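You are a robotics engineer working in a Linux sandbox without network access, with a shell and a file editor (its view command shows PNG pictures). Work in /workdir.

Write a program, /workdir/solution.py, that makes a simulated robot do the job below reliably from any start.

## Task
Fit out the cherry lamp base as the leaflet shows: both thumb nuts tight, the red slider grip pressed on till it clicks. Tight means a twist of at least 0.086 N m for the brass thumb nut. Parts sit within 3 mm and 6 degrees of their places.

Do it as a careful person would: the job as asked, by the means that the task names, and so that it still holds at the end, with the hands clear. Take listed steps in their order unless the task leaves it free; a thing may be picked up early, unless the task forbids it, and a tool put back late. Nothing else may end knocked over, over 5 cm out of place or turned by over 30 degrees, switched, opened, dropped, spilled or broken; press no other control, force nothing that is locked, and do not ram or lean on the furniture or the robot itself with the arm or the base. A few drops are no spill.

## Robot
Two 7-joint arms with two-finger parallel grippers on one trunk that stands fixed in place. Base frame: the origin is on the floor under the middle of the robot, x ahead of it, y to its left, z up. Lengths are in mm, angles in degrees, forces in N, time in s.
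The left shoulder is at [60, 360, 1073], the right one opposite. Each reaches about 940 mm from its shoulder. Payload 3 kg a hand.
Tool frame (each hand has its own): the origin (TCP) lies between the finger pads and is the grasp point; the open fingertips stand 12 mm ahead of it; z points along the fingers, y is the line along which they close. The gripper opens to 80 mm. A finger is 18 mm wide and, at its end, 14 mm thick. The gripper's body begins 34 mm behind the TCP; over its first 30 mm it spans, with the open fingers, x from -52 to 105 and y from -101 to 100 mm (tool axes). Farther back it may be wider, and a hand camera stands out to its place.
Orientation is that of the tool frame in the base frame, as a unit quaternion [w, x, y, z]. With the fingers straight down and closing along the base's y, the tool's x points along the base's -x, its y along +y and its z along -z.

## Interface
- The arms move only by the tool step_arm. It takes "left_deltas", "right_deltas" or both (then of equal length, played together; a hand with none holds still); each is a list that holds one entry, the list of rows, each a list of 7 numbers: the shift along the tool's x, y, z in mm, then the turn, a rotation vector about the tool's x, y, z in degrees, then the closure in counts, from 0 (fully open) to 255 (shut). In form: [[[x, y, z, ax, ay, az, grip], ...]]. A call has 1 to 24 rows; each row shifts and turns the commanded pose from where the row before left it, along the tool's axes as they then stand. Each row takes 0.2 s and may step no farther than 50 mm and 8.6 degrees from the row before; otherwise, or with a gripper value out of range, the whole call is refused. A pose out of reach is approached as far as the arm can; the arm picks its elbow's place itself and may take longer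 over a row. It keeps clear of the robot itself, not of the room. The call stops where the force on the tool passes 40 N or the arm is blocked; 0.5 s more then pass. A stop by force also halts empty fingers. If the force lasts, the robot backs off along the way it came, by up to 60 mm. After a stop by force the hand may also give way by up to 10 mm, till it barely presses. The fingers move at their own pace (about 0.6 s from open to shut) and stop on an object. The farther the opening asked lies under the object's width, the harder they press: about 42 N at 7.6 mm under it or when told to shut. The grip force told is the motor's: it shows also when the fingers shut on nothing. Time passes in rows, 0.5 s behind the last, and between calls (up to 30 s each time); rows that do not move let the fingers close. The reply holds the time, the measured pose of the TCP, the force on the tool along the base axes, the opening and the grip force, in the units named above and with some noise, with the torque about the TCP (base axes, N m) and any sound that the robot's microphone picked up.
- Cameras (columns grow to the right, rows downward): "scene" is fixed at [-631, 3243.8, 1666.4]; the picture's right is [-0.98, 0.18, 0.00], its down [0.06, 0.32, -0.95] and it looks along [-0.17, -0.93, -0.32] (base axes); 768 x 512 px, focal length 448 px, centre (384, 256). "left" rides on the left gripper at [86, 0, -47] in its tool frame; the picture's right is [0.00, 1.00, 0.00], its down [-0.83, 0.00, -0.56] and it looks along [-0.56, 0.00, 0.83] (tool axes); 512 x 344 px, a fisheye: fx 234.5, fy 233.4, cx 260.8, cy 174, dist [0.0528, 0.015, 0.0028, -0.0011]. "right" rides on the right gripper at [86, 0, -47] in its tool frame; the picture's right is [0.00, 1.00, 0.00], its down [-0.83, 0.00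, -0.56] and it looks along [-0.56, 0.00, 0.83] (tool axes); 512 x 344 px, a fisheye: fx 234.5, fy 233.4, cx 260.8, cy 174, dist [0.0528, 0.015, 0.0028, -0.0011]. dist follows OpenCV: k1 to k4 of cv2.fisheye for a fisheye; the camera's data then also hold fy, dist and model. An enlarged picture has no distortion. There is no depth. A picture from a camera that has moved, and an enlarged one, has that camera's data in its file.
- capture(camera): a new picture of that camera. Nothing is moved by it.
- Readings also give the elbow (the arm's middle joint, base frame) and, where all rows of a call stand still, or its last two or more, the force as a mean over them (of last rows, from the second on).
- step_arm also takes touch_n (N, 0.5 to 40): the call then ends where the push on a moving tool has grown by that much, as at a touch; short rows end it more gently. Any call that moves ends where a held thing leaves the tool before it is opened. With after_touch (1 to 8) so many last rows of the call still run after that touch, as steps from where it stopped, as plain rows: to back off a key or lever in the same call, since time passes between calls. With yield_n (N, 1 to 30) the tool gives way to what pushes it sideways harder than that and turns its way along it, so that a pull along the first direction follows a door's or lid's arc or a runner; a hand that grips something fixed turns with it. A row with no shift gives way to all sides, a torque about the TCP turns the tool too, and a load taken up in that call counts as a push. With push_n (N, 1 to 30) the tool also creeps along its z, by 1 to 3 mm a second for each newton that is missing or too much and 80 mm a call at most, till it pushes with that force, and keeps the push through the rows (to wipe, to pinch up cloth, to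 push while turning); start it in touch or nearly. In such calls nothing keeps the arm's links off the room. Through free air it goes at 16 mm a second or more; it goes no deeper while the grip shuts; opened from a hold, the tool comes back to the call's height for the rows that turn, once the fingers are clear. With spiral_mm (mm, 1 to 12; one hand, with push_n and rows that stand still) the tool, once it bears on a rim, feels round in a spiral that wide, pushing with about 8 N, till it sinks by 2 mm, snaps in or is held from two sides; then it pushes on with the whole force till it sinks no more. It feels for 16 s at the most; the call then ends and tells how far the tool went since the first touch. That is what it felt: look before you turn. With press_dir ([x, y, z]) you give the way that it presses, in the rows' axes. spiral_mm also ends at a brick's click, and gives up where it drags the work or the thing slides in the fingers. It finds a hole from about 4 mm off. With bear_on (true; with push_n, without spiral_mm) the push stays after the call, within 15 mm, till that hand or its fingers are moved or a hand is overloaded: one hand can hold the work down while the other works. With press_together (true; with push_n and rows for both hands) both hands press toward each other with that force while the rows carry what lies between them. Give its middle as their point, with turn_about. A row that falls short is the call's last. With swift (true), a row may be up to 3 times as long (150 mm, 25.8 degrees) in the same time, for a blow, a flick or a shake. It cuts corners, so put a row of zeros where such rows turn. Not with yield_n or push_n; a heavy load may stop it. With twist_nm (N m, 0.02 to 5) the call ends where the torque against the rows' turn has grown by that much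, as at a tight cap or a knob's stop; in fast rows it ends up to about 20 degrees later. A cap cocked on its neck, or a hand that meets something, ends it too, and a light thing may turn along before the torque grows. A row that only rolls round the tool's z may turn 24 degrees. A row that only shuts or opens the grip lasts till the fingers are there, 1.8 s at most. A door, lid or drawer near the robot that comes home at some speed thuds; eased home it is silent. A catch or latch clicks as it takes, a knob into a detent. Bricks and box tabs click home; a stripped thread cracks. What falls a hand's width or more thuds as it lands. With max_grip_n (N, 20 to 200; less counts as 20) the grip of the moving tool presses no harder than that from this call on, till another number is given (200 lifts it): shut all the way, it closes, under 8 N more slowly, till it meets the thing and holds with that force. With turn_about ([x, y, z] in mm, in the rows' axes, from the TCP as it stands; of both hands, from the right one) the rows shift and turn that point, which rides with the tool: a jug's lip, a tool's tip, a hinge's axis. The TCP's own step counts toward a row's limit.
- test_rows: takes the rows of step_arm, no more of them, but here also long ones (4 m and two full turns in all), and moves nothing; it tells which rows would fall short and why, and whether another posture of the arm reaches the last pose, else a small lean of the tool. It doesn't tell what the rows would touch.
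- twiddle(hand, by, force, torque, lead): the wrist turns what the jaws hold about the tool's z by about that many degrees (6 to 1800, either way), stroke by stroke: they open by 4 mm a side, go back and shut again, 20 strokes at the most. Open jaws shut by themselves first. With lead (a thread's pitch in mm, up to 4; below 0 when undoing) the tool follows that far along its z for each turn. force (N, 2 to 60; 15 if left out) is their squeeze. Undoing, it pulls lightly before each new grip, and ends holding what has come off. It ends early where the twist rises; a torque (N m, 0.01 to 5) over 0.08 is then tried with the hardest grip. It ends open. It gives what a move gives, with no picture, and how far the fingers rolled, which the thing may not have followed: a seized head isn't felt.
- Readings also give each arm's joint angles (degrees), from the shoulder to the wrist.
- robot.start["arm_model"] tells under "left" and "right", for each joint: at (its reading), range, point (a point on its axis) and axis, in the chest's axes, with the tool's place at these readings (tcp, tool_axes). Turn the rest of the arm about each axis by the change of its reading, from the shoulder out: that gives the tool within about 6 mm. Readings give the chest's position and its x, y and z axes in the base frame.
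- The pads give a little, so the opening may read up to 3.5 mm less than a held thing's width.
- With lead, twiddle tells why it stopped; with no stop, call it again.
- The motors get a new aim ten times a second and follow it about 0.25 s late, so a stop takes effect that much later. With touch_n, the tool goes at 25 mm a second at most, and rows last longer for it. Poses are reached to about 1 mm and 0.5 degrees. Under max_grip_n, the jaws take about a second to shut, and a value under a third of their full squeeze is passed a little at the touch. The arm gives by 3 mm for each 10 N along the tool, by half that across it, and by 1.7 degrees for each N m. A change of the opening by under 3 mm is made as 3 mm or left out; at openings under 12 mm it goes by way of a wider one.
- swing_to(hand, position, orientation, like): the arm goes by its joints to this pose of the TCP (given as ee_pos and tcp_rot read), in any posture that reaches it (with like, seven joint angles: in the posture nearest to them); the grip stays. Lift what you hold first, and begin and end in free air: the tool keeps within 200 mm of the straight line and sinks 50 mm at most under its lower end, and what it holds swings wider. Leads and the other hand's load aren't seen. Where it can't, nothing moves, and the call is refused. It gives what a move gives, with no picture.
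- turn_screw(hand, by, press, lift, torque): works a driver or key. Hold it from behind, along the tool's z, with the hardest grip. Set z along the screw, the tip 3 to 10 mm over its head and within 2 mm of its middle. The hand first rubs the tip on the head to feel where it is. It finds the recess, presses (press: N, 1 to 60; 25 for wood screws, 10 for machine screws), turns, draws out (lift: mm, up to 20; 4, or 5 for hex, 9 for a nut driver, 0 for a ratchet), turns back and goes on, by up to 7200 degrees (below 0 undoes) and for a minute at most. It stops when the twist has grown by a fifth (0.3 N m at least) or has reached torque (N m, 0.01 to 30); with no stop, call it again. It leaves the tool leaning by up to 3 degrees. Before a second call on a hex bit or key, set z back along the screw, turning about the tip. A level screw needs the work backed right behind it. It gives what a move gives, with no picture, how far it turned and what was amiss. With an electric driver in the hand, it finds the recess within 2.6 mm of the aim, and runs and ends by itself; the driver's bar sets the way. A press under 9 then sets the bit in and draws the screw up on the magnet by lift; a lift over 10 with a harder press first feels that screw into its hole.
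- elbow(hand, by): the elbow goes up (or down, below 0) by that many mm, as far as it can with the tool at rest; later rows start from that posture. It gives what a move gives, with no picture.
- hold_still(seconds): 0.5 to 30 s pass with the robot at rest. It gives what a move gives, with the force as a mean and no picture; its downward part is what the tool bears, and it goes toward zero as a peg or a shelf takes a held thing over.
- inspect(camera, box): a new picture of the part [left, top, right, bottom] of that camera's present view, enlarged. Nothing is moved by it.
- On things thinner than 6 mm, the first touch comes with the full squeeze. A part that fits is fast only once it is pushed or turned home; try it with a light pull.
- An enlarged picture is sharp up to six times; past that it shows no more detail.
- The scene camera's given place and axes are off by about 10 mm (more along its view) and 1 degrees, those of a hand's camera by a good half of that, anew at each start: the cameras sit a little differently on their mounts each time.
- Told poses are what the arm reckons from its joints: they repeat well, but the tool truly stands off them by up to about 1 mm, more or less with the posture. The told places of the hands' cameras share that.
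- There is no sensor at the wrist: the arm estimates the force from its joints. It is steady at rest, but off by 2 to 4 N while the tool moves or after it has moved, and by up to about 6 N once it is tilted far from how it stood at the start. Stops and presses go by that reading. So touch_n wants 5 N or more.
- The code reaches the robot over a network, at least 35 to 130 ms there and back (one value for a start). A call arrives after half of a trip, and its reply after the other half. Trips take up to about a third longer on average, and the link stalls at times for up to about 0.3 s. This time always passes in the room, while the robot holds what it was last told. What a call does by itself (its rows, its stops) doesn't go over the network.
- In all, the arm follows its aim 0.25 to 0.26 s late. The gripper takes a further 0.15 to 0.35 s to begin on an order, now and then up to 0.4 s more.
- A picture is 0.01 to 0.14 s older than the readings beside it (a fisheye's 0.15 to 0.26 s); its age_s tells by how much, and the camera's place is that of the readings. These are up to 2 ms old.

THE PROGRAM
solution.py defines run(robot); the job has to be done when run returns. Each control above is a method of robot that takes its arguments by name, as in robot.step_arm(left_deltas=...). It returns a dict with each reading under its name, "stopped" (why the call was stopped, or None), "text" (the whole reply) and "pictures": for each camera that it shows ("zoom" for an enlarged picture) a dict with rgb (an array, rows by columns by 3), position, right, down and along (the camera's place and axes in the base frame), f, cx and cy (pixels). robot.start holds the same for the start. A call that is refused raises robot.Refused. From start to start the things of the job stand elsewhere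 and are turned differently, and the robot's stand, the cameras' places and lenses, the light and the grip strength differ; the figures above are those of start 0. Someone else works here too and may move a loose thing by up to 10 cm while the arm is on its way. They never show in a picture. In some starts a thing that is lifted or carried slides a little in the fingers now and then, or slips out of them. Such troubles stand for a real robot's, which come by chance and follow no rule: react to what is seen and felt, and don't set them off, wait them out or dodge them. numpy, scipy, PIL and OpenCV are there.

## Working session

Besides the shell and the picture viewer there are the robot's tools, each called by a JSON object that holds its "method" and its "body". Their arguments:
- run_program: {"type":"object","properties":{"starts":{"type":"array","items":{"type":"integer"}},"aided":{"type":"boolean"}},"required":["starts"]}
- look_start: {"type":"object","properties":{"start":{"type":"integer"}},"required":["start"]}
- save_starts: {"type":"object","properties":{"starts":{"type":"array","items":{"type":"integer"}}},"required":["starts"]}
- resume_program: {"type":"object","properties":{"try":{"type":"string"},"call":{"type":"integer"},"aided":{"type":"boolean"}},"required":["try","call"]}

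Start 0 reads:
clock: 0.0
left_ee_pos: [427.0, 564.2, 1071.7]
left_tcp_rot: [0.001, 0.0, 1.0, 0.0]
left_force: [0.0, 0.0, 0.0]
left_ft_torque: [0.0, 0.0, 0.0]
left_grip_width: 80.1
left_grasp_force: 0.1
left_joint angles: [-29.1, -22.2, 0.1, 141.8, 0.1, 60.3, -29.1]
left_elbow: [21.8, 339.1, 1397.1]
right_ee_pos: [387.1, -354.7, 1045.8]
right_tcp_rot: [0.001, -0.001, 1.0, 0.0]
right_force: [0.0, 0.0, 0.0]
right_ft_torque: [0.0, 0.0, 0.0]
right_grip_width: 80.1
right_grasp_force: 0.1
right_joint angles: [1.2, -39.2, -0.3, 158.8, -0.3, 60.4, 1.1]
right_elbow: [-76.2, -362.9, 1370.0]
chest position: [-0.1, -0.1, 1073.1]
chest axes: [[1.0, 0.0004, 0.0], [-0.0004, 1.0, 0.0], [0.0, 0.0, 1.0]]
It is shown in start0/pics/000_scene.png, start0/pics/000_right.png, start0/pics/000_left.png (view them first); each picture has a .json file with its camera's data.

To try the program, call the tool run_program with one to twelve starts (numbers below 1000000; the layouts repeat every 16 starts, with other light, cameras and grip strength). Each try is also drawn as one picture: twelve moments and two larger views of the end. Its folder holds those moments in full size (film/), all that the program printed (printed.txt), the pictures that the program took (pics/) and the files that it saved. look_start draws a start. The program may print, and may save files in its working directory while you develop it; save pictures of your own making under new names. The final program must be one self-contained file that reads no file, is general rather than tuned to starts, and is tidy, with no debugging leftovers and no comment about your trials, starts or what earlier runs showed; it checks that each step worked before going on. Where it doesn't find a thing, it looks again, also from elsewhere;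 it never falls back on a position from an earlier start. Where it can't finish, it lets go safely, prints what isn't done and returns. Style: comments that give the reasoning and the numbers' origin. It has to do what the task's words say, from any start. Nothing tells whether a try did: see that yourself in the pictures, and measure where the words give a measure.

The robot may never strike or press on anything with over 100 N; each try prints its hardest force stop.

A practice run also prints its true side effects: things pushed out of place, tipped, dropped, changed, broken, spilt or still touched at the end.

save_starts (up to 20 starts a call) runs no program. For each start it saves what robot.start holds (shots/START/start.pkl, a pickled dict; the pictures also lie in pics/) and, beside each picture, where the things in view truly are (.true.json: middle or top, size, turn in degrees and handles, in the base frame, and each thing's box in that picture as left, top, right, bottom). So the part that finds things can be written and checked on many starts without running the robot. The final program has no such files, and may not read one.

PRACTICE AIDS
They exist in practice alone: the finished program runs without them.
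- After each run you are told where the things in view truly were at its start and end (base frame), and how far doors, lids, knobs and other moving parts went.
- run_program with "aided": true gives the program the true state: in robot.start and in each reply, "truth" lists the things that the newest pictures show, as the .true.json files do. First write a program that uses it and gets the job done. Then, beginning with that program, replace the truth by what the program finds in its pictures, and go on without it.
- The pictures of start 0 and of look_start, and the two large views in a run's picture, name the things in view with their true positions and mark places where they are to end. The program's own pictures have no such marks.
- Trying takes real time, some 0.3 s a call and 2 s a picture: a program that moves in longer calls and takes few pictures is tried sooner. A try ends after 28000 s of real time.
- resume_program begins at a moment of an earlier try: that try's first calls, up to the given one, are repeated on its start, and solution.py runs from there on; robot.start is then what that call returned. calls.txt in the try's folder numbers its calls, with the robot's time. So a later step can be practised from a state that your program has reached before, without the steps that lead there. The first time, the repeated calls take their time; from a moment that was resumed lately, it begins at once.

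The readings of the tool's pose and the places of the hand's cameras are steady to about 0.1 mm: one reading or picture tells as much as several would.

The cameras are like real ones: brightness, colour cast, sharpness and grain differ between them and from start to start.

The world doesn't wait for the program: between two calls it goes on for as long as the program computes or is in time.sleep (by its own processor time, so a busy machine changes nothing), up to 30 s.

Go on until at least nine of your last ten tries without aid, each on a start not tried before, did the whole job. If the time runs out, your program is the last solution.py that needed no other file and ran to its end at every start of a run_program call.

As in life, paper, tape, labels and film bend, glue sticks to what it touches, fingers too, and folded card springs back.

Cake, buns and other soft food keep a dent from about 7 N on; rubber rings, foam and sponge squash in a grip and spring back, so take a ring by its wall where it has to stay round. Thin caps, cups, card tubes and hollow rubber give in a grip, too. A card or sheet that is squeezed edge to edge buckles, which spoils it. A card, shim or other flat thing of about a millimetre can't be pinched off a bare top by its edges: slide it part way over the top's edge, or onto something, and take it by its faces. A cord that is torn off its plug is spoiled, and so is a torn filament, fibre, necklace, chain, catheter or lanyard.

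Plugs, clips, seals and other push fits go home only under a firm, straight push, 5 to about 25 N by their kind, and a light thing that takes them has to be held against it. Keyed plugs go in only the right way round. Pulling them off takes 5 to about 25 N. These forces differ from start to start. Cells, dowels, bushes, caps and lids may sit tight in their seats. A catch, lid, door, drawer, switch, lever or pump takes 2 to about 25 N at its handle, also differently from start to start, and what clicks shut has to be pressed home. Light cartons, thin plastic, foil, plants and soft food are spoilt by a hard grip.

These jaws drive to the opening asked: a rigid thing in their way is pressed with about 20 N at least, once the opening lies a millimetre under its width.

```bash
cd /workdir; ls -laR . | head -50; cat start0/pics/*.json
```

```text
.:
total 16
drwxr-xr-x  4 agent agent 4096 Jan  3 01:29 .
drwxr-xr-x 22 root  root  4096 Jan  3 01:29 ..
drwxr-xr-x  2 agent agent 4096 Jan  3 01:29 pics
drwxr-xr-x  3 agent agent 4096 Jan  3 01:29 start0

./pics:
total 8
drwxr-xr-x 2 agent agent 4096 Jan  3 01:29 .
drwxr-xr-x 4 agent agent 4096 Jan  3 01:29 ..

./start0:
total 12
drwxr-xr-x 3 agent agent 4096 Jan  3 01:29 .
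drwxr-xr-x 4 agent agent 4096 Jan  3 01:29 ..
drwxr-xr-x 2 agent agent 4096 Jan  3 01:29 pics

./start0/pics:
total 1100
drwxr-xr-x 2 agent agent   4096 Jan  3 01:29 .
drwxr-xr-x 3 agent agent   4096 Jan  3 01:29 ..
-rw-r--r-- 1 agent agent    270 Jan  1  1970 000_left.json
-rw-r--r-- 1 agent agent 236802 Jan  1  1970 000_left.png
-rw-r--r-- 1 agent agent    271 Jan  1  1970 000_right.json
-rw-r--r-- 1 agent agent 230197 Jan  1  1970 000_right.png
-rw-r--r-- 1 agent agent    198 Jan  1  1970 000_scene.json
-rw-r--r-- 1 agent agent 632815 Jan  1  1970 000_scene.png
{"position": [341.7, 564.9, 1120.3], "right": [0.0007, 1.0, -0.0001], "down": [0.8255, -0.0005, 0.5643], "along": [0.5643, -0.0004, -0.8255], "f": 234.5, "cx": 260.8, "cy": 174.0, "fy": 233.4, "dist": [0.0528, 0.015, 0.0028, -0.0011], "model": "fisheye", "age_s": 0.227}{"position": [301.9, -355.7, 1093.5], "right": [-0.0002, 1.0, -0.0015], "down": [0.8259, 0.0011, 0.5637], "along": [0.5637, -0.0011, -0.8259], "f": 234.5, "cx": 260.8, "cy": 174.0, "fy": 233.4, "dist": [0.0528, 0.015, 0.0028, -0.0011], "model": "fisheye", "age_s": 0.194}{"position": [-631.0, 3243.8, 1666.4], "right": [-0.9841, 0.1778, 0.0], "down": [0.0575, 0.3184, -0.9462], "along": [-0.1682, -0.9311, -0.3236], "f": 448.4, "cx": 384.0, "cy": 256.0, "age_s": 0.051}
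```

View /workdir/start0/pics/000_scene.png

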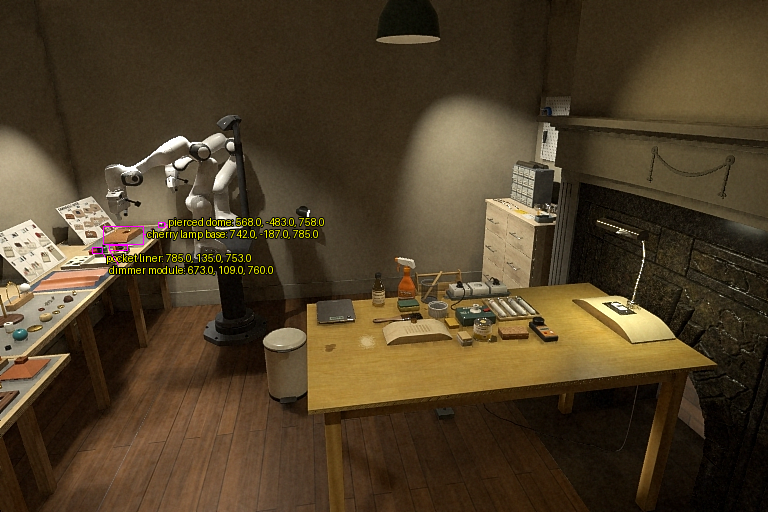

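View /workdir/start0/pics/000_right.png

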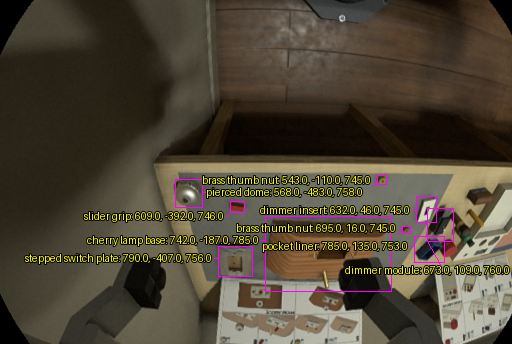

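View /workdir/start0/pics/000_left.png

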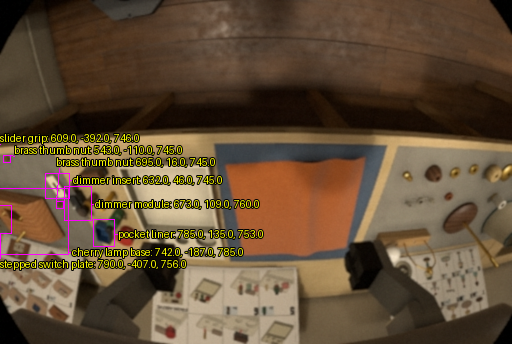

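{"method": "save_starts", "body": {"starts": [0,1,2,3,4,5,6,7,8,9,10,11,12,13,14,15]}}

```text
shots/0: start.pkl, pics/000_scene.true.json, pics/000_right.true.json, pics/000_left.true.json
shots/1: start.pkl, pics/000_scene.true.json, pics/000_right.true.json, pics/000_left.true.json
shots/2: start.pkl, pics/000_scene.true.json, pics/000_right.true.json, pics/000_left.true.json
shots/3: start.pkl, pics/000_scene.true.json, pics/000_right.true.json, pics/000_left.true.json
shots/4: start.pkl, pics/000_scene.true.json, pics/000_right.true.json, pics/000_left.true.json
shots/5: start.pkl, pics/000_scene.true.json, pics/000_right.true.json, pics/000_left.true.json
shots/6: start.pkl, pics/000_scene.true.json, pics/000_right.true.json, pics/000_left.true.json
shots/7: start.pkl, pics/000_scene.true.json, pics/000_right.true.json, pics/000_left.true.json
shots/8: start.pkl, pics/000_scene.true.json, pics/000_right.true.json, pics/000_left.true.json
shots/9: start.pkl, pics/000_scene.true.json, pics/000_right.true.json, pics/000_left.true.json
shots/10: start.pkl, pics/000_scene.true.json, pics/000_right.true.json, pics/000_left.true.json
shots/11: start.pkl, pics/000_scene.true.json, pics/000_right.true.json, pics/000_left.true.json
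shots/12: start.pkl, pics/000_scene.true.json, pics/000_right.true.json, pics/000_left.true.json
shots/13: start.pkl, pics/000_scene.true.json, pics/000_right.true.json, pics/000_left.true.json
shots/14: start.pkl, pics/000_scene.true.json, pics/000_right.true.json, pics/000_left.true.json
shots/15: start.pkl, pics/000_scene.true.json, pics/000_right.true.json, pics/000_left.true.json
```

{"method": "look_start", "body": {"start": 1}}

```text
clock: 0.0
left_ee_pos: [482.9, 44.9, 1025.1]
left_tcp_rot: [0.0, 0.0, 1.0, 0.0]
left_force: [0.0, 0.0, 0.0]
left_ft_torque: [0.0, 0.0, 0.0]
left_grip_width: 80.1
left_grasp_force: 0.1
left_joint angles: [31.9, -0.5, 4.7, 126.3, 0.0, 54.3, 36.7]
left_elbow: [124.1, 312.1, 1390.0]
right_ee_pos: [487.7, -424.8, 1029.3]
right_tcp_rot: [0.0, 0.0, 1.0, 0.0]
right_force: [0.0, 0.0, 0.0]
right_ft_torque: [0.0, 0.0, 0.0]
right_grip_width: 80.1
right_grasp_force: 0.1
right_joint angles: [-9.1, -16.9, 0.4, 143.5, 0.2, 53.4, -8.8]
right_elbow: [46.9, -357.0, 1399.0]
chest position: [0.2, -0.2, 1073.0]
chest axes: [[1.0, 0.0004, 0.0], [-0.0004, 1.0, 0.0], [0.0, 0.0, 1.0]]
pictures: runs/002_start1/pics/000_scene.png, runs/002_start1/pics/000_right.png, runs/002_start1/pics/000_left.png
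```

```bash
cd /workdir; cat shots/0/pics/000_right.true.json; echo; cat shots/0/pics/000_scene.true.json; echo; python3 -c "
import pickle
d=pickle.load(open('shots/0/start.pkl','rb'))
for k,v in d.items():
    if k=='pictures':
        for c,p in v.items(): print(c,{a:(b.shape if hasattr(b,'shape') else b) for a,b in p.items()})
    else: print(k,repr(v))
"; nproc; free -g; python3 -c "import cv2,scipy,numpy;print(cv2.__version__,scipy.__version__,numpy.__version__)"; pip list 2>/dev/null
```

```text
{"time_s": 0.0, "things": [{"name": "cherry lamp base", "centre": [742.0, -187.0, 785.0], "size": [280.0, 160.0, 90.0], "yaw": -95.0, "tilt": 0, "foot_top_z": [740.0, 830.0], "box": [265, 216, 391, 291]}, {"name": "pocket liner", "centre": [785.0, 135.0, 753.0], "size": [67.0, 43.0, 27.0], "yaw": 161.0, "tilt": 0, "foot_top_z": [740.0, 767.0], "box": [414, 236, 444, 262]}, {"name": "dimmer module", "centre": [673.0, 109.0, 760.0], "size": [110.0, 33.0, 40.0], "yaw": 5.0, "tilt": 0, "foot_top_z": [740.0, 780.0], "box": [427, 208, 453, 241]}, {"name": "dimmer insert", "centre": [632.0, 46.0, 745.0], "size": [67.0, 35.0, 10.0], "yaw": 11.0, "tilt": 0, "foot_top_z": [740.0, 750.0], "box": [416, 196, 436, 222]}, {"name": "stepped switch plate", "centre": [790.0, -407.0, 756.0], "size": [128.0, 79.0, 8.0], "yaw": -2.0, "tilt": 0, "foot_top_z": [752.0, 760.0], "box": [218, 246, 252, 276]}, {"name": "pierced dome", "centre": [568.0, -483.0, 758.0], "size": [47.0, 47.0, 37.0], "yaw": -151.0, "tilt": 0, "foot_top_z": [740.0, 777.0], "box": [175, 179, 202, 207]}, {"name": "brass thumb nut", "centre": [695.0, 16.0, 745.0], "size": [16.0, 15.0, 11.0], "yaw": 157.0, "tilt": 0, "foot_top_z": [740.0, 751.0], "box": [402, 226, 410, 233]}, {"name": "brass thumb nut", "centre": [543.0, -110.0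, 745.0], "size": [16.0, 15.0, 11.0], "yaw": -111.0, "tilt": 0, "foot_top_z": [740.0, 751.0], "box": [377, 175, 386, 184]}, {"name": "slider grip", "centre": [609.0, -392.0, 746.0], "size": [12.0, 27.0, 13.0], "yaw": -12.0, "tilt": 0, "foot_top_z": [740.0, 753.0], "box": [230, 201, 244, 212]}]}
{"time_s": 0.0, "things": [{"name": "cherry lamp base", "centre": [742.0, -187.0, 785.0], "size": [280.0, 160.0, 90.0], "yaw": -95.0, "tilt": 0, "foot_top_z": [740.0, 830.0], "box": [103, 226, 143, 244]}, {"name": "pocket liner", "centre": [785.0, 135.0, 753.0], "size": [67.0, 43.0, 27.0], "yaw": 161.0, "tilt": 0, "foot_top_z": [740.0, 767.0], "box": [92, 247, 102, 253]}, {"name": "dimmer module", "centre": [673.0, 109.0, 760.0], "size": [110.0, 33.0, 40.0], "yaw": 5.0, "tilt": 0, "foot_top_z": [740.0, 780.0], "box": [109, 245, 127, 250]}, {"name": "dimmer insert", "centre": [632.0, 46.0, 745.0], "size": [67.0, 35.0, 10.0], "yaw": 11.0, "tilt": 0, "foot_top_z": [740.0, 750.0]}, {"name": "stepped switch plate", "centre": [790.0, -407.0, 756.0], "size": [128.0, 79.0, 8.0], "yaw": -2.0, "tilt": 0, "foot_top_z": [752.0, 760.0]}, {"name": "pierced dome", "centre": [568.0, -483.0, 758.0], "size": [47.0, 47.0, 37.0], "yaw": -151.0, "tilt": 0, "foot_top_z": [740.0, 777.0], "box": [158, 222, 164, 227]}, {"name": "brass thumb nut", "centre": [695.0, 16.0, 745.0], "size": [16.0, 15.0, 11.0], "yaw": 157.0, "tilt": 0, "foot_top_z": [740.0, 751.0]}, {"name": "brass thumb nut", "centre": [543.0, -110.0, 745.0], "size": [16.0, 15.0, 11.0], "yaw": -111.0, "tilt": 0, "foot_top_z": [740.0, 751.0]}, {"name": "slider grip", "centre": [609.0, -392.0, 746.0], "size": [12.0, 27.0, 13.0], "yaw": -12.0, "tilt": 0, "foot_top_z": [740.0, 753.0]}]}
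stopped None
text 'clock: 0.0\nleft_ee_pos: [427.0, 564.2, 1071.7]\nleft_tcp_rot: [0.001, 0.0, 1.0, 0.0]\nleft_force: [0.0, 0.0, 0.0]\nleft_ft_torque: [0.0, 0.0, 0.0]\nleft_grip_width: 80.1\nleft_grasp_force: 0.1\nleft_joint angles: [-29.1, -22.2, 0.1, 141.8, 0.1, 60.3, -29.1]\nleft_elbow: [21.8, 339.1, 1397.1]\nright_ee_pos: [387.1, -354.7, 1045.8]\nright_tcp_rot: [0.001, -0.001, 1.0, 0.0]\nright_force: [0.0, 0.0, 0.0]\nright_ft_torque: [0.0, 0.0, 0.0]\nright_grip_width: 80.1\nright_grasp_force: 0.1\nright_joint angles: [1.2, -39.2, -0.3, 158.8, -0.3, 60.4, 1.1]\nright_elbow: [-76.2, -362.9, 1370.0]\nchest position: [-0.1, -0.1, 1073.1]\nchest axes: [[1.0, 0.0004, 0.0], [-0.0004, 1.0, 0.0], [0.0, 0.0, 1.0]]'
clock 0.0
left_ee_pos [427.0, 564.2, 1071.7]
left_tcp_rot [0.001, 0.0, 1.0, 0.0]
left_force [0.0, 0.0, 0.0]
left_ft_torque [0.0, 0.0, 0.0]
left_grip_width 80.1
left_grasp_force 0.1
left_joint angles [-29.1, -22.2, 0.1, 141.8, 0.1, 60.3, -29.1]
left_elbow [21.8, 339.1, 1397.1]
right_ee_pos [387.1, -354.7, 1045.8]
right_tcp_rot [0.001, -0.001, 1.0, 0.0]
right_force [0.0, 0.0, 0.0]
right_ft_torque [0.0, 0.0, 0.0]
right_grip_width 80.1
right_grasp_force 0.1
right_joint angles [1.2, -39.2, -0.3, 158.8, -0.3, 60.4, 1.1]
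right_elbow [-76.2, -362.9, 1370.0]
chest position [-0.1, -0.1, 1073.1]
chest axes [[1.0, 0.0004, 0.0], [-0.0004, 1.0, 0.0], [0.0, 0.0, 1.0]]
scene {'position': (3,), 'right': (3,), 'down': (3,), 'along': (3,), 'f': 448.4, 'cx': 384.0, 'cy': 256.0, 'age_s': 0.051, 'rgb': (512, 768, 3)}
right {'position': (3,), 'right': (3,), 'down': (3,), 'along': (3,), 'f': 234.5, 'cx': 260.8, 'cy': 174.0, 'fy': 233.4, 'dist': (4,), 'model': 'fisheye', 'age_s': 0.194, 'rgb': (344, 512, 3)}
left {'position': (3,), 'right': (3,), 'down': (3,), 'along': (3,), 'f': 234.5, 'cx': 260.8, 'cy': 174.0, 'fy': 233.4, 'dist': (4,), 'model': 'fisheye', 'age_s': 0.227, 'rgb': (344, 512, 3)}
arm_model {'left': {'at': [-29.15, -22.17, 0.06, 141.8, 0.06, 60.26, -29.12], 'range': [[-164.0, 164.0], [-99.0, 99.0], [-164.0, 164.0], [6.0, 174.0], [-164.0, 164.0], [-33.0, 179.0], [-209.0, 119.0]], 'point': [[60.0, 360.0, 0.0], [60.0, 360.0, 0.0], [-44.1, 301.9, 292.6], [22.6, 339.0, 323.8], [349.9, 521.2, 205.6], [349.9, 521.2, 205.6], [427.0, 564.1, 98.8]], 'axis': [[0.0, 0.0, -1.0], [-0.4871, 0.8733, 0.0], [0.3296, 0.1838, -0.9261], [-0.4862, 0.8739, 0.0004], [-0.7595, -0.4228, 0.4944], [-0.4866, 0.8736, -0.0005], [-0.002, -0.0005, 1.0]], 'slides': [False, False, False, False, False, False, False], 'tcp': [427.2, 564.1, -1.2], 'tool_axes': [[-1.0, 0.0, -0.002], [0.0, 1.0, 0.0005], [0.002, 0.0005, -1.0]]}, 'right': {'at': [1.25, -39.24, -0.33, 158.76, -0.29, 60.42, 1.09], 'range': [[-164.0, 164.0], [-99.0, 99.0], [-164.0, 164.0], [6.0, 174.0], [-164.0, 164.0], [-33.0, 179.0], [-209.0, 119.0]], 'point': [[60.0, -360.0, 0.0], [60.0, -360.0, 0.0], [-139.9, -364.4, 244.7], [-76.0, -363.4, 296.9], [298.8, -356.5, 179.5], [298.8, -356.5, 179.5], [386.9, -354.8, 72.6]], 'axis': [[0.0, 0.0, 1.0], [-0.0218, 0.9998, 0.0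], [-0.6325, -0.0138, 0.7745], [-0.0174, 0.9998, 0.0036], [0.8701, 0.0169, -0.4926], [-0.0199, 0.9998, -0.0008], [0.0012, -0.0008, -1.0]], 'slides': [False, False, False, False, False, False, False], 'tcp': [387.0, -354.9, -27.4], 'tool_axes': [[-1.0, -0.0009, -0.0012], [-0.0009, 1.0, -0.0008], [0.0012, -0.0008, -1.0]]}}
2
               total        used        free      shared  buff/cache   available
Mem:               3           0           3           0           0           3
Swap:              0           0           0
4.12.0 1.16.1 2.3.5
```

View /workdir/runs/002_start1/pics/000_right.png

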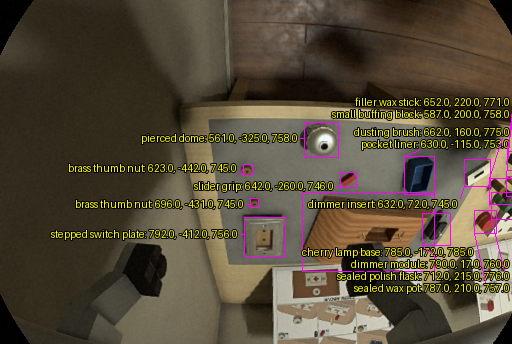

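View /workdir/runs/002_start1/pics/000_left.png

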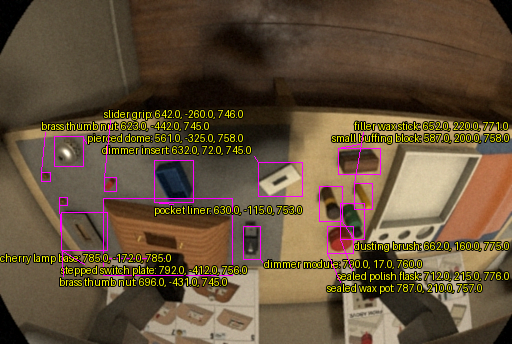

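```bash
cd /workdir; python3 -c "
import json,pickle
for s in range(16):
    d=pickle.load(open(f'shots/{s}/start.pkl','rb'))
    print('START',s,d['left_ee_pos'],d['right_ee_pos'],d['chest position'], [ (c,p['f'],p['cx'],p['cy']) for c,p in d['pictures'].items()])
    seen={}
    for c in ['scene','right','left']:
        for t in json.load(open(f'shots/{s}/pics/000_{c}.true.json'))['things']:
            seen[(t['name'],tuple(t['centre']))]=t
    for k,t in sorted(seen.items()):
        print('   ',t['name'],t['centre'],t['size'],t['yaw'],t['tilt'],t['foot_top_z'], {a:b for a,b in t.items() if a not in ('name','centre','size','yaw','tilt','foot_top_z','box')} or '')
"
```

```text
START 0 [427.0, 564.2, 1071.7] [387.1, -354.7, 1045.8] [-0.1, -0.1, 1073.1] [('scene', 448.4, 384.0, 256.0), ('right', 234.5, 260.8, 174.0), ('left', 234.5, 260.8, 174.0)]
    brass thumb nut [543.0, -110.0, 745.0] [16.0, 15.0, 11.0] -111.0 0 [740.0, 751.0] 
    brass thumb nut [695.0, 16.0, 745.0] [16.0, 15.0, 11.0] 157.0 0 [740.0, 751.0] 
    cherry lamp base [742.0, -187.0, 785.0] [280.0, 160.0, 90.0] -95.0 0 [740.0, 830.0] 
    dimmer insert [632.0, 46.0, 745.0] [67.0, 35.0, 10.0] 11.0 0 [740.0, 750.0] 
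    dimmer module [673.0, 109.0, 760.0] [110.0, 33.0, 40.0] 5.0 0 [740.0, 780.0] 
    pierced dome [568.0, -483.0, 758.0] [47.0, 47.0, 37.0] -151.0 0 [740.0, 777.0] 
    pocket liner [785.0, 135.0, 753.0] [67.0, 43.0, 27.0] 161.0 0 [740.0, 767.0] 
    slider grip [609.0, -392.0, 746.0] [12.0, 27.0, 13.0] -12.0 0 [740.0, 753.0] 
    stepped switch plate [790.0, -407.0, 756.0] [128.0, 79.0, 8.0] -2.0 0 [752.0, 760.0] 
START 1 [482.9, 44.9, 1025.1] [487.7, -424.8, 1029.3] [0.2, -0.2, 1073.0] [('scene', 368.0, 384.0, 256.0), ('right', 234.5, 260.8, 174.0), ('left', 234.5, 260.8, 174.0)]
    brass thumb nut [623.0, -442.0, 745.0] [16.0, 15.0, 11.0] 168.0 0 [740.0, 751.0] 
    brass thumb nut [696.0, -431.0, 745.0] [16.0, 15.0, 11.0] 127.0 0 [740.0, 751.0] 
    cherry lamp base [785.0, -172.0, 785.0] [280.0, 160.0, 90.0] -99.0 0 [740.0, 830.0] 
    dimmer insert [632.0, 72.0, 745.0] [67.0, 35.0, 10.0] -55.0 0 [740.0, 750.0] 
    dimmer module [790.0, 17.0, 760.0] [110.0, 33.0, 40.0] -2.0 0 [740.0, 780.0] 
    dusting brush [662.0, 160.0, 775.0] [25.0, 25.0, 70.0] -90.0 0 [740.0, 810.0] 
    filler wax stick [652.0, 220.0, 771.0] [14.0, 14.0, 62.0] -90.0 0 [740.0, 802.0] 
    pierced dome [561.0, -325.0, 758.0] [47.0, 47.0, 37.0] -21.0 0 [740.0, 777.0] 
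    pocket liner [630.0, -115.0, 753.0] [67.0, 43.0, 27.0] -169.0 0 [740.0, 767.0] 
    sealed polish flask [712.0, 215.0, 776.0] [30.0, 30.0, 71.0] -90.0 0 [740.0, 811.0] 
    sealed wax pot [787.0, 210.0, 757.0] [48.0, 48.0, 34.0] -90.0 0 [740.0, 774.0] 
    slider grip [642.0, -260.0, 746.0] [12.0, 27.0, 13.0] 43.0 0 [740.0, 753.0] 
    small buffing block [587.0, 200.0, 758.0] [60.0, 24.0, 36.0] -84.0 0 [740.0, 776.0] 
    stepped switch plate [792.0, -412.0, 756.0] [128.0, 79.0, 8.0] 0.0 0 [752.0, 760.0] 
START 2 [480.6, 67.1, 993.8] [380.3, -394.5, 1051.3] [-0.1, -0.1, 1072.8] [('scene', 369.2, 384.0, 256.0), ('right', 234.5, 260.8, 174.0), ('left', 234.5, 260.8, 174.0)]
    brass thumb nut [639.0, -194.0, 745.0] [16.0, 15.0, 11.0] 15.0 0 [740.0, 751.0] 
    brass thumb nut [656.0, -454.0, 745.0] [16.0, 15.0, 11.0] -132.0 0 [740.0, 751.0] 
    care caddy [711.0, 325.0, 755.0] [192.0, 300.0, 30.0] -90.0 0 [740.0, 770.0] 
    cherry lamp base [811.0, -231.0, 785.0] [280.0, 160.0, 90.0] -83.0 0 [740.0, 830.0] 
    dimmer insert [589.0, -130.0, 745.0] [67.0, 35.0, 10.0] -35.0 0 [740.0, 750.0] 
    dimmer module [623.0, 6.0, 760.0] [110.0, 33.0, 40.0] 74.0 0 [740.0, 780.0] 
    dusting brush [662.0, 110.0, 775.0] [25.0, 25.0, 70.0] -90.0 0 [740.0, 810.0] 
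    filler wax stick [652.0, 170.0, 771.0] [14.0, 14.0, 62.0] -90.0 0 [740.0, 802.0] 
    pierced dome [568.0, -324.0, 758.0] [47.0, 47.0, 37.0] 24.0 0 [740.0, 777.0] 
    pocket liner [844.0, 46.0, 753.0] [67.0, 43.0, 27.0] 101.0 0 [740.0, 767.0] 
    sealed polish flask [712.0, 165.0, 776.0] [30.0, 30.0, 71.0] -90.0 0 [740.0, 811.0] 
    sealed wax pot [787.0, 160.0, 757.0] [48.0, 48.0, 34.0] -90.0 0 [740.0, 774.0] 
    slider grip [625.0, -496.0, 746.0] [12.0, 27.0, 13.0] 99.0 0 [740.0, 753.0] 
    small buffing block [587.0, 150.0, 758.0] [60.0, 24.0, 36.0] -84.0 0 [740.0, 776.0] 
    stepped switch plate [792.0, -462.0, 756.0] [128.0, 79.0, 8.0] 0.0 0 [752.0, 760.0] 
START 3 [566.4, 127.7, 1059.0] [487.6, -270.8, 1011.3] [0.0, -0.0, 1073.1] [('scene', 420.1, 384.0, 256.0), ('right', 234.5, 260.8, 174.0), ('left', 234.5, 260.8, 174.0)]
    brass thumb nut [644.0, -76.0, 745.0] [16.0, 15.0, 11.0] -41.0 0 [740.0, 751.0] 
    brass thumb nut [865.0, 19.0, 745.0] [16.0, 15.0, 11.0] 180.0 0 [740.0, 751.0] 
    care caddy [711.0, 375.0, 755.0] [192.0, 300.0, 30.0] -90.0 0 [740.0, 770.0] 
    cherry lamp base [781.0, -204.0, 785.0] [280.0, 160.0, 90.0] -94.0 0 [740.0, 830.0] 
    dimmer insert [535.0, -186.0, 745.0] [67.0, 35.0, 10.0] 96.0 0 [740.0, 750.0] 
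    dimmer module [595.0, 8.0, 760.0] [110.0, 33.0, 40.0] 175.0 0 [740.0, 780.0] 
    dusting brush [662.0, 160.0, 775.0] [25.0, 25.0, 70.0] -90.0 0 [740.0, 810.0] 
    filler wax stick [652.0, 220.0, 771.0] [14.0, 14.0, 62.0] -90.0 0 [740.0, 802.0] 
    pierced dome [605.0, -309.0, 758.0] [47.0, 47.0, 37.0] -127.0 0 [740.0, 777.0] 
    pocket liner [794.0, 49.0, 753.0] [67.0, 43.0, 27.0] -131.0 0 [740.0, 767.0] 
    sealed polish flask [712.0, 215.0, 776.0] [30.0, 30.0, 71.0] -90.0 0 [740.0, 811.0] 
    sealed wax pot [787.0, 210.0, 757.0] [48.0, 48.0, 34.0] -90.0 0 [740.0, 774.0] 
    slider grip [724.0, 146.0, 746.0] [12.0, 27.0, 13.0] 41.0 0 [740.0, 753.0] 
    small buffing block [587.0, 200.0, 758.0] [60.0, 24.0, 36.0] -84.0 0 [740.0, 776.0] 
    stepped switch plate [793.0, -416.0, 756.0] [128.0, 79.0, 8.0] 0.0 0 [752.0, 760.0] 
START 4 [479.0, 76.3, 1050.6] [521.3, -376.9, 1013.0] [-0.0, -0.1, 1073.0] [('scene', 367.8, 384.0, 256.0), ('right', 234.5, 260.8, 174.0), ('left', 234.5, 260.8, 174.0)]
    brass thumb nut [575.0, -204.0, 745.0] [16.0, 15.0, 11.0] 10.0 0 [740.0, 751.0] 
    brass thumb nut [876.0, -423.0, 745.0] [16.0, 15.0, 11.0] 148.0 0 [740.0, 751.0] 
    cherry lamp base [771.0, -186.0, 785.0] [280.0, 160.0, 90.0] -103.0 0 [740.0, 830.0] 
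    dimmer insert [607.0, -73.0, 745.0] [67.0, 35.0, 10.0] -116.0 0 [740.0, 750.0] 
    dimmer module [719.0, 8.0, 760.0] [110.0, 33.0, 40.0] -6.0 0 [740.0, 780.0] 
    dusting brush [662.0, 160.0, 775.0] [25.0, 25.0, 70.0] -90.0 0 [740.0, 810.0] 
    filler wax stick [652.0, 220.0, 771.0] [14.0, 14.0, 62.0] -90.0 0 [740.0, 802.0] 
    pierced dome [670.0, -417.0, 758.0] [47.0, 47.0, 37.0] -154.0 0 [740.0, 777.0] 
    pocket liner [824.0, 137.0, 753.0] [67.0, 43.0, 27.0] -16.0 0 [740.0, 767.0] 
    sealed polish flask [712.0, 215.0, 776.0] [30.0, 30.0, 71.0] -90.0 0 [740.0, 811.0] 
    sealed wax pot [787.0, 210.0, 757.0] [48.0, 48.0, 34.0] -90.0 0 [740.0, 774.0] 
    slider grip [611.0, 12.0, 746.0] [12.0, 27.0, 13.0] 75.0 0 [740.0, 753.0] 
    small buffing block [587.0, 200.0, 758.0] [60.0, 24.0, 36.0] -84.0 0 [740.0, 776.0] 
    stepped switch plate [792.0, -412.0, 756.0] [128.0, 79.0, 8.0] 0.0 0 [752.0, 760.0] 
START 5 [587.6, 100.4, 1071.6] [534.4, -382.5, 1073.8] [0.1, 0.0, 1072.9] [('scene', 703.1, 384.0, 256.0), ('right', 234.5, 260.8, 174.0), ('left', 234.5, 260.8, 174.0)]
    brass thumb nut [635.0, -190.0, 745.0] [16.0, 15.0, 11.0] 18.0 0 [740.0, 751.0] 
    brass thumb nut [658.0, -312.0, 745.0] [16.0, 15.0, 11.0] -138.0 0 [740.0, 751.0] 
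    cherry lamp base [841.0, -190.0, 785.0] [280.0, 160.0, 90.0] -92.0 0 [740.0, 830.0] 
    dimmer insert [683.0, -118.0, 745.0] [67.0, 35.0, 10.0] -134.0 0 [740.0, 750.0] 
    dimmer module [672.0, -20.0, 760.0] [110.0, 33.0, 40.0] -29.0 0 [740.0, 780.0] 
    dusting brush [712.0, 160.0, 775.0] [25.0, 25.0, 70.0] -90.0 0 [740.0, 810.0] 
    filler wax stick [702.0, 220.0, 771.0] [14.0, 14.0, 62.0] -90.0 0 [740.0, 802.0] 
    pierced dome [695.0, -432.0, 758.0] [47.0, 47.0, 37.0] 160.0 0 [740.0, 777.0] 
    pocket liner [794.0, 37.0, 753.0] [67.0, 43.0, 27.0] 43.0 0 [740.0, 767.0] 
    sealed polish flask [762.0, 215.0, 776.0] [30.0, 30.0, 71.0] -90.0 0 [740.0, 811.0] 
    sealed wax pot [837.0, 210.0, 757.0] [48.0, 48.0, 34.0] -90.0 0 [740.0, 774.0] 
    slider grip [722.0, -206.0, 746.0] [12.0, 27.0, 13.0] -102.0 0 [740.0, 753.0] 
    small buffing block [637.0, 200.0, 758.0] [60.0, 24.0, 36.0] -84.0 0 [740.0, 776.0] 
    stepped switch plate [842.0, -412.0, 756.0] [128.0, 79.0, 8.0] 0.0 0 [752.0, 760.0] 
START 6 [481.1, 64.0, 993.4] [492.4, -407.2, 1054.4] [-0.0, 0.1, 1073.2] [('scene', 703.4, 384.0, 256.0), ('right', 234.5, 260.8, 174.0), ('left', 234.5, 260.8, 174.0)]
    brass thumb nut [587.0, -387.0, 745.0] [16.0, 15.0, 11.0] -111.0 0 [740.0, 751.0] 
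    brass thumb nut [612.0, -428.0, 745.0] [16.0, 15.0, 11.0] -47.0 0 [740.0, 751.0] 
    care caddy [711.0, 325.0, 755.0] [192.0, 300.0, 30.0] -90.0 0 [740.0, 770.0] 
    cherry lamp base [735.0, -233.0, 785.0] [280.0, 160.0, 90.0] -95.0 0 [740.0, 830.0] 
    dimmer insert [622.0, -33.0, 745.0] [67.0, 35.0, 10.0] 10.0 0 [740.0, 750.0] 
    dimmer module [782.0, 59.0, 760.0] [110.0, 33.0, 40.0] -172.0 0 [740.0, 780.0] 
    dusting brush [662.0, 110.0, 775.0] [25.0, 25.0, 70.0] -90.0 0 [740.0, 810.0] 
    filler wax stick [652.0, 170.0, 771.0] [14.0, 14.0, 62.0] -90.0 0 [740.0, 802.0] 
    pierced dome [596.0, -170.0, 758.0] [47.0, 47.0, 37.0] -156.0 0 [740.0, 777.0] 
    pocket liner [858.0, -22.0, 753.0] [67.0, 43.0, 27.0] -151.0 0 [740.0, 767.0] 
    sealed polish flask [712.0, 165.0, 776.0] [30.0, 30.0, 71.0] -90.0 0 [740.0, 811.0] 
    sealed wax pot [787.0, 160.0, 757.0] [48.0, 48.0, 34.0] -90.0 0 [740.0, 774.0] 
    slider grip [703.0, -25.0, 746.0] [12.0, 27.0, 13.0] 55.0 0 [740.0, 753.0] 
    small buffing block [587.0, 150.0, 758.0] [60.0, 24.0, 36.0] -84.0 0 [740.0, 776.0] 
    stepped switch plate [792.0, -462.0, 756.0] [128.0, 79.0, 8.0] 0.0 0 [752.0, 760.0] 
START 7 [657.5, 127.2, 1054.4] [563.2, -316.2, 1066.8] [-0.1, -0.2, 1073.0] [('scene', 366.0, 384.0, 256.0), ('right', 234.5, 260.8, 174.0), ('left', 234.5, 260.8, 174.0)]
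    brass thumb nut [675.0, -399.0, 745.0] [16.0, 15.0, 11.0] -67.0 0 [740.0, 751.0] 
    brass thumb nut [751.0, 6.0, 745.0] [16.0, 15.0, 11.0] 87.0 0 [740.0, 751.0] 
    care caddy [711.0, 375.0, 755.0] [192.0, 300.0, 30.0] -90.0 0 [740.0, 770.0] 
    cherry lamp base [746.0, -162.0, 785.0] [280.0, 160.0, 90.0] -92.0 0 [740.0, 830.0] 
    dimmer insert [659.0, -461.0, 745.0] [67.0, 35.0, 10.0] 41.0 0 [740.0, 750.0] 
    dimmer module [810.0, 84.0, 760.0] [110.0, 33.0, 40.0] -97.0 0 [740.0, 780.0] 
    dusting brush [662.0, 160.0, 775.0] [25.0, 25.0, 70.0] -90.0 0 [740.0, 810.0] 
    filler wax stick [652.0, 220.0, 771.0] [14.0, 14.0, 62.0] -90.0 0 [740.0, 802.0] 
    pierced dome [589.0, -234.0, 758.0] [47.0, 47.0, 37.0] -33.0 0 [740.0, 777.0] 
    pocket liner [584.0, -29.0, 753.0] [67.0, 43.0, 27.0] -168.0 0 [740.0, 767.0] 
    sealed polish flask [712.0, 215.0, 776.0] [30.0, 30.0, 71.0] -90.0 0 [740.0, 811.0] 
    sealed wax pot [787.0, 210.0, 757.0] [48.0, 48.0, 34.0] -90.0 0 [740.0, 774.0] 
    slider grip [566.0, -91.0, 746.0] [12.0, 27.0, 13.0] -141.0 0 [740.0, 753.0] 
    small buffing block [587.0, 200.0, 758.0] [60.0, 24.0, 36.0] -84.0 0 [740.0, 776.0] 
    stepped switch plate [792.0, -409.0, 756.0] [128.0, 79.0, 8.0] 6.0 0 [752.0, 760.0] 
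START 8 [547.0, 112.2, 1049.2] [502.5, -361.2, 1063.5] [0.2, -0.0, 1073.0] [('scene', 703.4, 384.0, 256.0), ('right', 234.5, 260.8, 174.0), ('left', 234.5, 260.8, 174.0)]
    brass thumb nut [597.0, -287.0, 745.0] [16.0, 15.0, 11.0] 169.0 0 [740.0, 751.0] 
    brass thumb nut [636.0, -66.0, 745.0] [16.0, 15.0, 11.0] -149.0 0 [740.0, 751.0] 
    care caddy [711.0, 375.0, 755.0] [192.0, 300.0, 30.0] -90.0 0 [740.0, 770.0] 
    cherry lamp base [803.0, -196.0, 785.0] [280.0, 160.0, 90.0] -91.0 0 [740.0, 830.0] 
    dimmer insert [603.0, 54.0, 745.0] [67.0, 35.0, 10.0] -3.0 0 [740.0, 750.0] 
    dimmer module [716.0, 73.0, 760.0] [110.0, 33.0, 40.0] -17.0 0 [740.0, 780.0] 
    dusting brush [662.0, 160.0, 775.0] [25.0, 25.0, 70.0] -90.0 0 [740.0, 810.0] 
    filler wax stick [652.0, 220.0, 771.0] [14.0, 14.0, 62.0] -90.0 0 [740.0, 802.0] 
    pierced dome [589.0, -227.0, 758.0] [47.0, 47.0, 37.0] -58.0 0 [740.0, 777.0] 
    pocket liner [824.0, 60.0, 753.0] [67.0, 43.0, 27.0] -65.0 0 [740.0, 767.0] 
    sealed polish flask [712.0, 215.0, 776.0] [30.0, 30.0, 71.0] -90.0 0 [740.0, 811.0] 
    sealed wax pot [787.0, 210.0, 757.0] [48.0, 48.0, 34.0] -90.0 0 [740.0, 774.0] 
    slider grip [675.0, -132.0, 746.0] [12.0, 27.0, 13.0] 52.0 0 [740.0, 753.0] 
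    small buffing block [587.0, 200.0, 758.0] [60.0, 24.0, 36.0] -84.0 0 [740.0, 776.0] 
    stepped switch plate [792.0, -412.0, 756.0] [128.0, 79.0, 8.0] 0.0 0 [752.0, 760.0] 
START 9 [519.5, 125.6, 1007.1] [497.6, -284.5, 1009.3] [-0.0, -0.1, 1072.9] [('scene', 475.2, 384.0, 256.0), ('right', 234.5, 260.8, 174.0), ('left', 234.5, 260.8, 174.0)]
    brass thumb nut [595.0, -262.0, 745.0] [16.0, 15.0, 11.0] 98.0 0 [740.0, 751.0] 
    care caddy [711.0, 375.0, 755.0] [192.0, 300.0, 30.0] -90.0 0 [740.0, 770.0] 
    cherry lamp base [763.0, -189.0, 785.0] [280.0, 160.0, 90.0] -89.0 0 [740.0, 830.0] 
    dimmer insert [593.0, -112.0, 745.0] [67.0, 35.0, 10.0] 132.0 0 [740.0, 750.0] 
    dimmer module [663.0, 14.0, 760.0] [110.0, 33.0, 40.0] -28.0 0 [740.0, 780.0] 
    dusting brush [662.0, 160.0, 775.0] [25.0, 25.0, 70.0] -90.0 0 [740.0, 810.0] 
    filler wax stick [652.0, 220.0, 771.0] [14.0, 14.0, 62.0] -90.0 0 [740.0, 802.0] 
    pierced dome [644.0, -379.0, 758.0] [47.0, 47.0, 37.0] -75.0 0 [740.0, 777.0] 
    pocket liner [858.0, 10.0, 753.0] [67.0, 43.0, 27.0] 128.0 0 [740.0, 767.0] 
    sealed polish flask [712.0, 215.0, 776.0] [30.0, 30.0, 71.0] -90.0 0 [740.0, 811.0] 
    sealed wax pot [787.0, 210.0, 757.0] [48.0, 48.0, 34.0] -90.0 0 [740.0, 774.0] 
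    slider grip [788.0, 44.0, 746.0] [12.0, 27.0, 13.0] -162.0 0 [740.0, 753.0] 
    small buffing block [587.0, 200.0, 758.0] [60.0, 24.0, 36.0] -84.0 0 [740.0, 776.0] 
    stepped switch plate [790.0, -411.0, 756.0] [128.0, 79.0, 8.0] -1.0 0 [752.0, 760.0] 
START 10 [408.7, 41.5, 1064.7] [423.2, -318.2, 1005.5] [-0.1, -0.0, 1073.0] [('scene', 378.7, 384.0, 256.0), ('right', 234.5, 260.8, 174.0), ('left', 234.5, 260.8, 174.0)]
    brass thumb nut [636.0, -48.0, 745.0] [16.0, 15.0, 11.0] 174.0 0 [740.0, 751.0] 
    brass thumb nut [739.0, -369.0, 745.0] [16.0, 15.0, 11.0] 144.0 0 [740.0, 751.0] 
    cherry lamp base [803.0, -171.0, 785.0] [280.0, 160.0, 90.0] -94.0 0 [740.0, 830.0] 
    dimmer insert [635.0, -120.0, 745.0] [67.0, 35.0, 10.0] -101.0 0 [740.0, 750.0] 
    dimmer module [747.0, 68.0, 760.0] [110.0, 33.0, 40.0] 59.0 0 [740.0, 780.0] 
    dusting brush [712.0, 160.0, 775.0] [25.0, 25.0, 70.0] -90.0 0 [740.0, 810.0] 
    pierced dome [579.0, -228.0, 758.0] [47.0, 47.0, 37.0] 96.0 0 [740.0, 777.0] 
    pocket liner [870.0, 133.0, 753.0] [67.0, 43.0, 27.0] -44.0 0 [740.0, 767.0] 
    slider grip [635.0, -303.0, 746.0] [12.0, 27.0, 13.0] 128.0 0 [740.0, 753.0] 
    small buffing block [637.0, 200.0, 758.0] [60.0, 24.0, 36.0] -84.0 0 [740.0, 776.0] 
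    stepped switch plate [842.0, -412.0, 756.0] [128.0, 79.0, 8.0] 0.0 0 [752.0, 760.0] 
START 11 [481.7, 54.7, 1021.6] [444.3, -377.9, 1057.6] [0.1, 0.1, 1072.8] [('scene', 413.5, 384.0, 256.0), ('right', 234.5, 260.8, 174.0), ('left', 234.5, 260.8, 174.0)]
    brass thumb nut [602.0, -178.0, 745.0] [16.0, 15.0, 11.0] 70.0 0 [740.0, 751.0] 
    cherry lamp base [772.0, -190.0, 785.0] [280.0, 160.0, 90.0] -90.0 0 [740.0, 830.0] 
    dimmer insert [880.0, 117.0, 745.0] [67.0, 35.0, 10.0] -66.0 0 [740.0, 750.0] 
    dimmer module [771.0, 15.0, 760.0] [110.0, 33.0, 40.0] -143.0 0 [740.0, 780.0] 
    dusting brush [662.0, 160.0, 775.0] [25.0, 25.0, 70.0] -90.0 0 [740.0, 810.0] 
    filler wax stick [652.0, 220.0, 771.0] [14.0, 14.0, 62.0] -90.0 0 [740.0, 802.0] 
    pierced dome [613.0, -343.0, 758.0] [47.0, 47.0, 37.0] -161.0 0 [740.0, 777.0] 
    pocket liner [761.0, 131.0, 753.0] [67.0, 43.0, 27.0] 176.0 0 [740.0, 767.0] 
    sealed polish flask [712.0, 215.0, 776.0] [30.0, 30.0, 71.0] -90.0 0 [740.0, 811.0] 
    sealed wax pot [787.0, 210.0, 757.0] [48.0, 48.0, 34.0] -90.0 0 [740.0, 774.0] 
    slider grip [636.0, -253.0, 746.0] [12.0, 27.0, 13.0] -78.0 0 [740.0, 753.0] 
    small buffing block [587.0, 200.0, 758.0] [60.0, 24.0, 36.0] -84.0 0 [740.0, 776.0] 
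    stepped switch plate [792.0, -412.0, 756.0] [128.0, 79.0, 8.0] 0.0 0 [752.0, 760.0] 
START 12 [414.3, 585.0, 1098.0] [531.3, -364.8, 1007.4] [0.1, -0.1, 1072.8] [('scene', 703.4, 384.0, 256.0), ('right', 234.5, 260.8, 174.0), ('left', 234.5, 260.8, 174.0)]
    brass thumb nut [589.0, -19.0, 745.0] [16.0, 15.0, 11.0] 100.0 0 [740.0, 751.0] 
    brass thumb nut [754.0, -484.0, 745.0] [16.0, 15.0, 11.0] -73.0 0 [740.0, 751.0] 
    cherry lamp base [750.0, -203.0, 785.0] [280.0, 160.0, 90.0] -84.0 0 [740.0, 830.0] 
    dimmer insert [879.0, 103.0, 745.0] [67.0, 35.0, 10.0] 126.0 0 [740.0, 750.0] 
    dimmer module [591.0, 68.0, 760.0] [110.0, 33.0, 40.0] 79.0 0 [740.0, 780.0] 
    pierced dome [585.0, -275.0, 758.0] [47.0, 47.0, 37.0] 42.0 0 [740.0, 777.0] 
    pocket liner [714.0, 90.0, 753.0] [67.0, 43.0, 27.0] 65.0 0 [740.0, 767.0] 
    slider grip [850.0, -32.0, 746.0] [12.0, 27.0, 13.0] 84.0 0 [740.0, 753.0] 
    stepped switch plate [791.0, -415.0, 756.0] [128.0, 79.0, 8.0] -4.0 0 [752.0, 760.0] 
START 13 [507.0, 399.0, 1074.2] [483.5, -38.3, 996.5] [0.1, -0.1, 1073.4] [('scene', 310.7, 384.0, 256.0), ('right', 234.5, 260.8, 174.0), ('left', 234.5, 260.8, 174.0)]
    brass thumb nut [733.0, 163.0, 745.0] [16.0, 15.0, 11.0] -168.0 0 [740.0, 751.0] 
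    brass thumb nut [768.0, 114.0, 745.0] [16.0, 15.0, 11.0] 43.0 0 [740.0, 751.0] 
    cherry lamp base [757.0, 320.0, 785.0] [280.0, 160.0, 90.0] -43.0 0 [740.0, 830.0] 
    dimmer insert [427.0, 398.0, 745.0] [67.0, 35.0, 10.0] -119.0 0 [740.0, 750.0] 
    dimmer module [554.0, 472.0, 760.0] [110.0, 33.0, 40.0] -85.0 0 [740.0, 780.0] 
    dusting brush [426.0, 511.0, 775.0] [25.0, 25.0, 70.0] -45.0 0 [740.0, 810.0] 
    filler wax stick [376.0, 546.0, 771.0] [14.0, 14.0, 62.0] -45.0 0 [740.0, 802.0] 
    leaflet [833.0, 543.0, 873.0] [420.0, 193.0, 265.0] -44.0 0 [740.0, 1005.0] 
    pierced dome [838.0, 48.0, 758.0] [47.0, 47.0, 37.0] -150.0 0 [740.0, 777.0] 
    pocket liner [506.0, 294.0, 753.0] [67.0, 43.0, 27.0] -18.0 0 [740.0, 767.0] 
    sealed polish flask [422.0, 585.0, 776.0] [30.0, 30.0, 71.0] -45.0 0 [740.0, 811.0] 
    sealed wax pot [479.0, 634.0, 757.0] [48.0, 48.0, 34.0] -45.0 0 [740.0, 774.0] 
    slider grip [661.0, 119.0, 746.0] [12.0, 27.0, 13.0] -11.0 0 [740.0, 753.0] 
    small buffing block [344.0, 486.0, 758.0] [60.0, 24.0, 36.0] -39.0 0 [740.0, 776.0] 
    stepped switch plate [922.0, 198.0, 756.0] [128.0, 79.0, 8.0] 45.0 0 [752.0, 760.0] 
START 14 [667.6, 107.2, 1100.1] [400.5, -427.8, 1066.0] [-0.1, -0.1, 1073.0] [('scene', 358.3, 384.0, 256.0), ('right', 234.5, 260.8, 174.0), ('left', 234.5, 260.8, 174.0)]
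    brass thumb nut [649.0, -507.0, 745.0] [16.0, 15.0, 11.0] -170.0 0 [740.0, 751.0] 
    brass thumb nut [764.0, -371.0, 745.0] [16.0, 15.0, 11.0] 84.0 0 [740.0, 751.0] 
    care caddy [711.0, 375.0, 755.0] [192.0, 300.0, 30.0] -90.0 0 [740.0, 770.0] 
    cherry lamp base [751.0, -193.0, 785.0] [280.0, 160.0, 90.0] -85.0 0 [740.0, 830.0] 
    dimmer insert [574.0, -2.0, 745.0] [67.0, 35.0, 10.0] -84.0 0 [740.0, 750.0] 
    dimmer module [722.0, 67.0, 760.0] [110.0, 33.0, 40.0] -75.0 0 [740.0, 780.0] 
    dusting brush [662.0, 160.0, 775.0] [25.0, 25.0, 70.0] -90.0 0 [740.0, 810.0] 
    filler wax stick [652.0, 220.0, 771.0] [14.0, 14.0, 62.0] -90.0 0 [740.0, 802.0] 
    pierced dome [575.0, -212.0, 758.0] [47.0, 47.0, 37.0] -176.0 0 [740.0, 777.0] 
    pocket liner [821.0, 13.0, 753.0] [67.0, 43.0, 27.0] 2.0 0 [740.0, 767.0] 
    sealed polish flask [712.0, 215.0, 776.0] [30.0, 30.0, 71.0] -90.0 0 [740.0, 811.0] 
    sealed wax pot [787.0, 210.0, 757.0] [48.0, 48.0, 34.0] -90.0 0 [740.0, 774.0] 
    slider grip [664.0, -413.0, 746.0] [12.0, 27.0, 13.0] 104.0 0 [740.0, 753.0] 
    small buffing block [587.0, 200.0, 758.0] [60.0, 24.0, 36.0] -84.0 0 [740.0, 776.0] 
    stepped switch plate [792.0, -415.0, 756.0] [128.0, 79.0, 8.0] 6.0 0 [752.0, 760.0] 
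START 15 [407.4, 49.6, 1050.0] [480.4, -409.2, 1077.0] [0.0, 0.2, 1073.0] [('scene', 668.3, 384.0, 256.0), ('right', 234.5, 260.8, 174.0), ('left', 234.5, 260.8, 174.0)]
    cherry lamp base [772.0, -163.0, 785.0] [280.0, 160.0, 90.0] -90.0 0 [740.0, 830.0] 
    dimmer insert [586.0, -177.0, 745.0] [67.0, 35.0, 10.0] 46.0 0 [740.0, 750.0] 
    dimmer module [603.0, 86.0, 760.0] [110.0, 33.0, 40.0] -168.0 0 [740.0, 780.0] 
    dusting brush [662.0, 160.0, 775.0] [25.0, 25.0, 70.0] -90.0 0 [740.0, 810.0] 
    filler wax stick [652.0, 220.0, 771.0] [14.0, 14.0, 62.0] -90.0 0 [740.0, 802.0] 
    pierced dome [607.0, -321.0, 758.0] [47.0, 47.0, 37.0] 137.0 0 [740.0, 777.0] 
    pocket liner [719.0, 83.0, 753.0] [67.0, 43.0, 27.0] -172.0 0 [740.0, 767.0] 
    sealed polish flask [712.0, 215.0, 776.0] [30.0, 30.0, 71.0] -90.0 0 [740.0, 811.0] 
    slider grip [658.0, -122.0, 746.0] [12.0, 27.0, 13.0] -74.0 0 [740.0, 753.0] 
    small buffing block [587.0, 200.0, 758.0] [60.0, 24.0, 36.0] -84.0 0 [740.0, 776.0] 
    stepped switch plate [792.0, -412.0, 756.0] [128.0, 79.0, 8.0] 0.0 0 [752.0, 760.0] 
```

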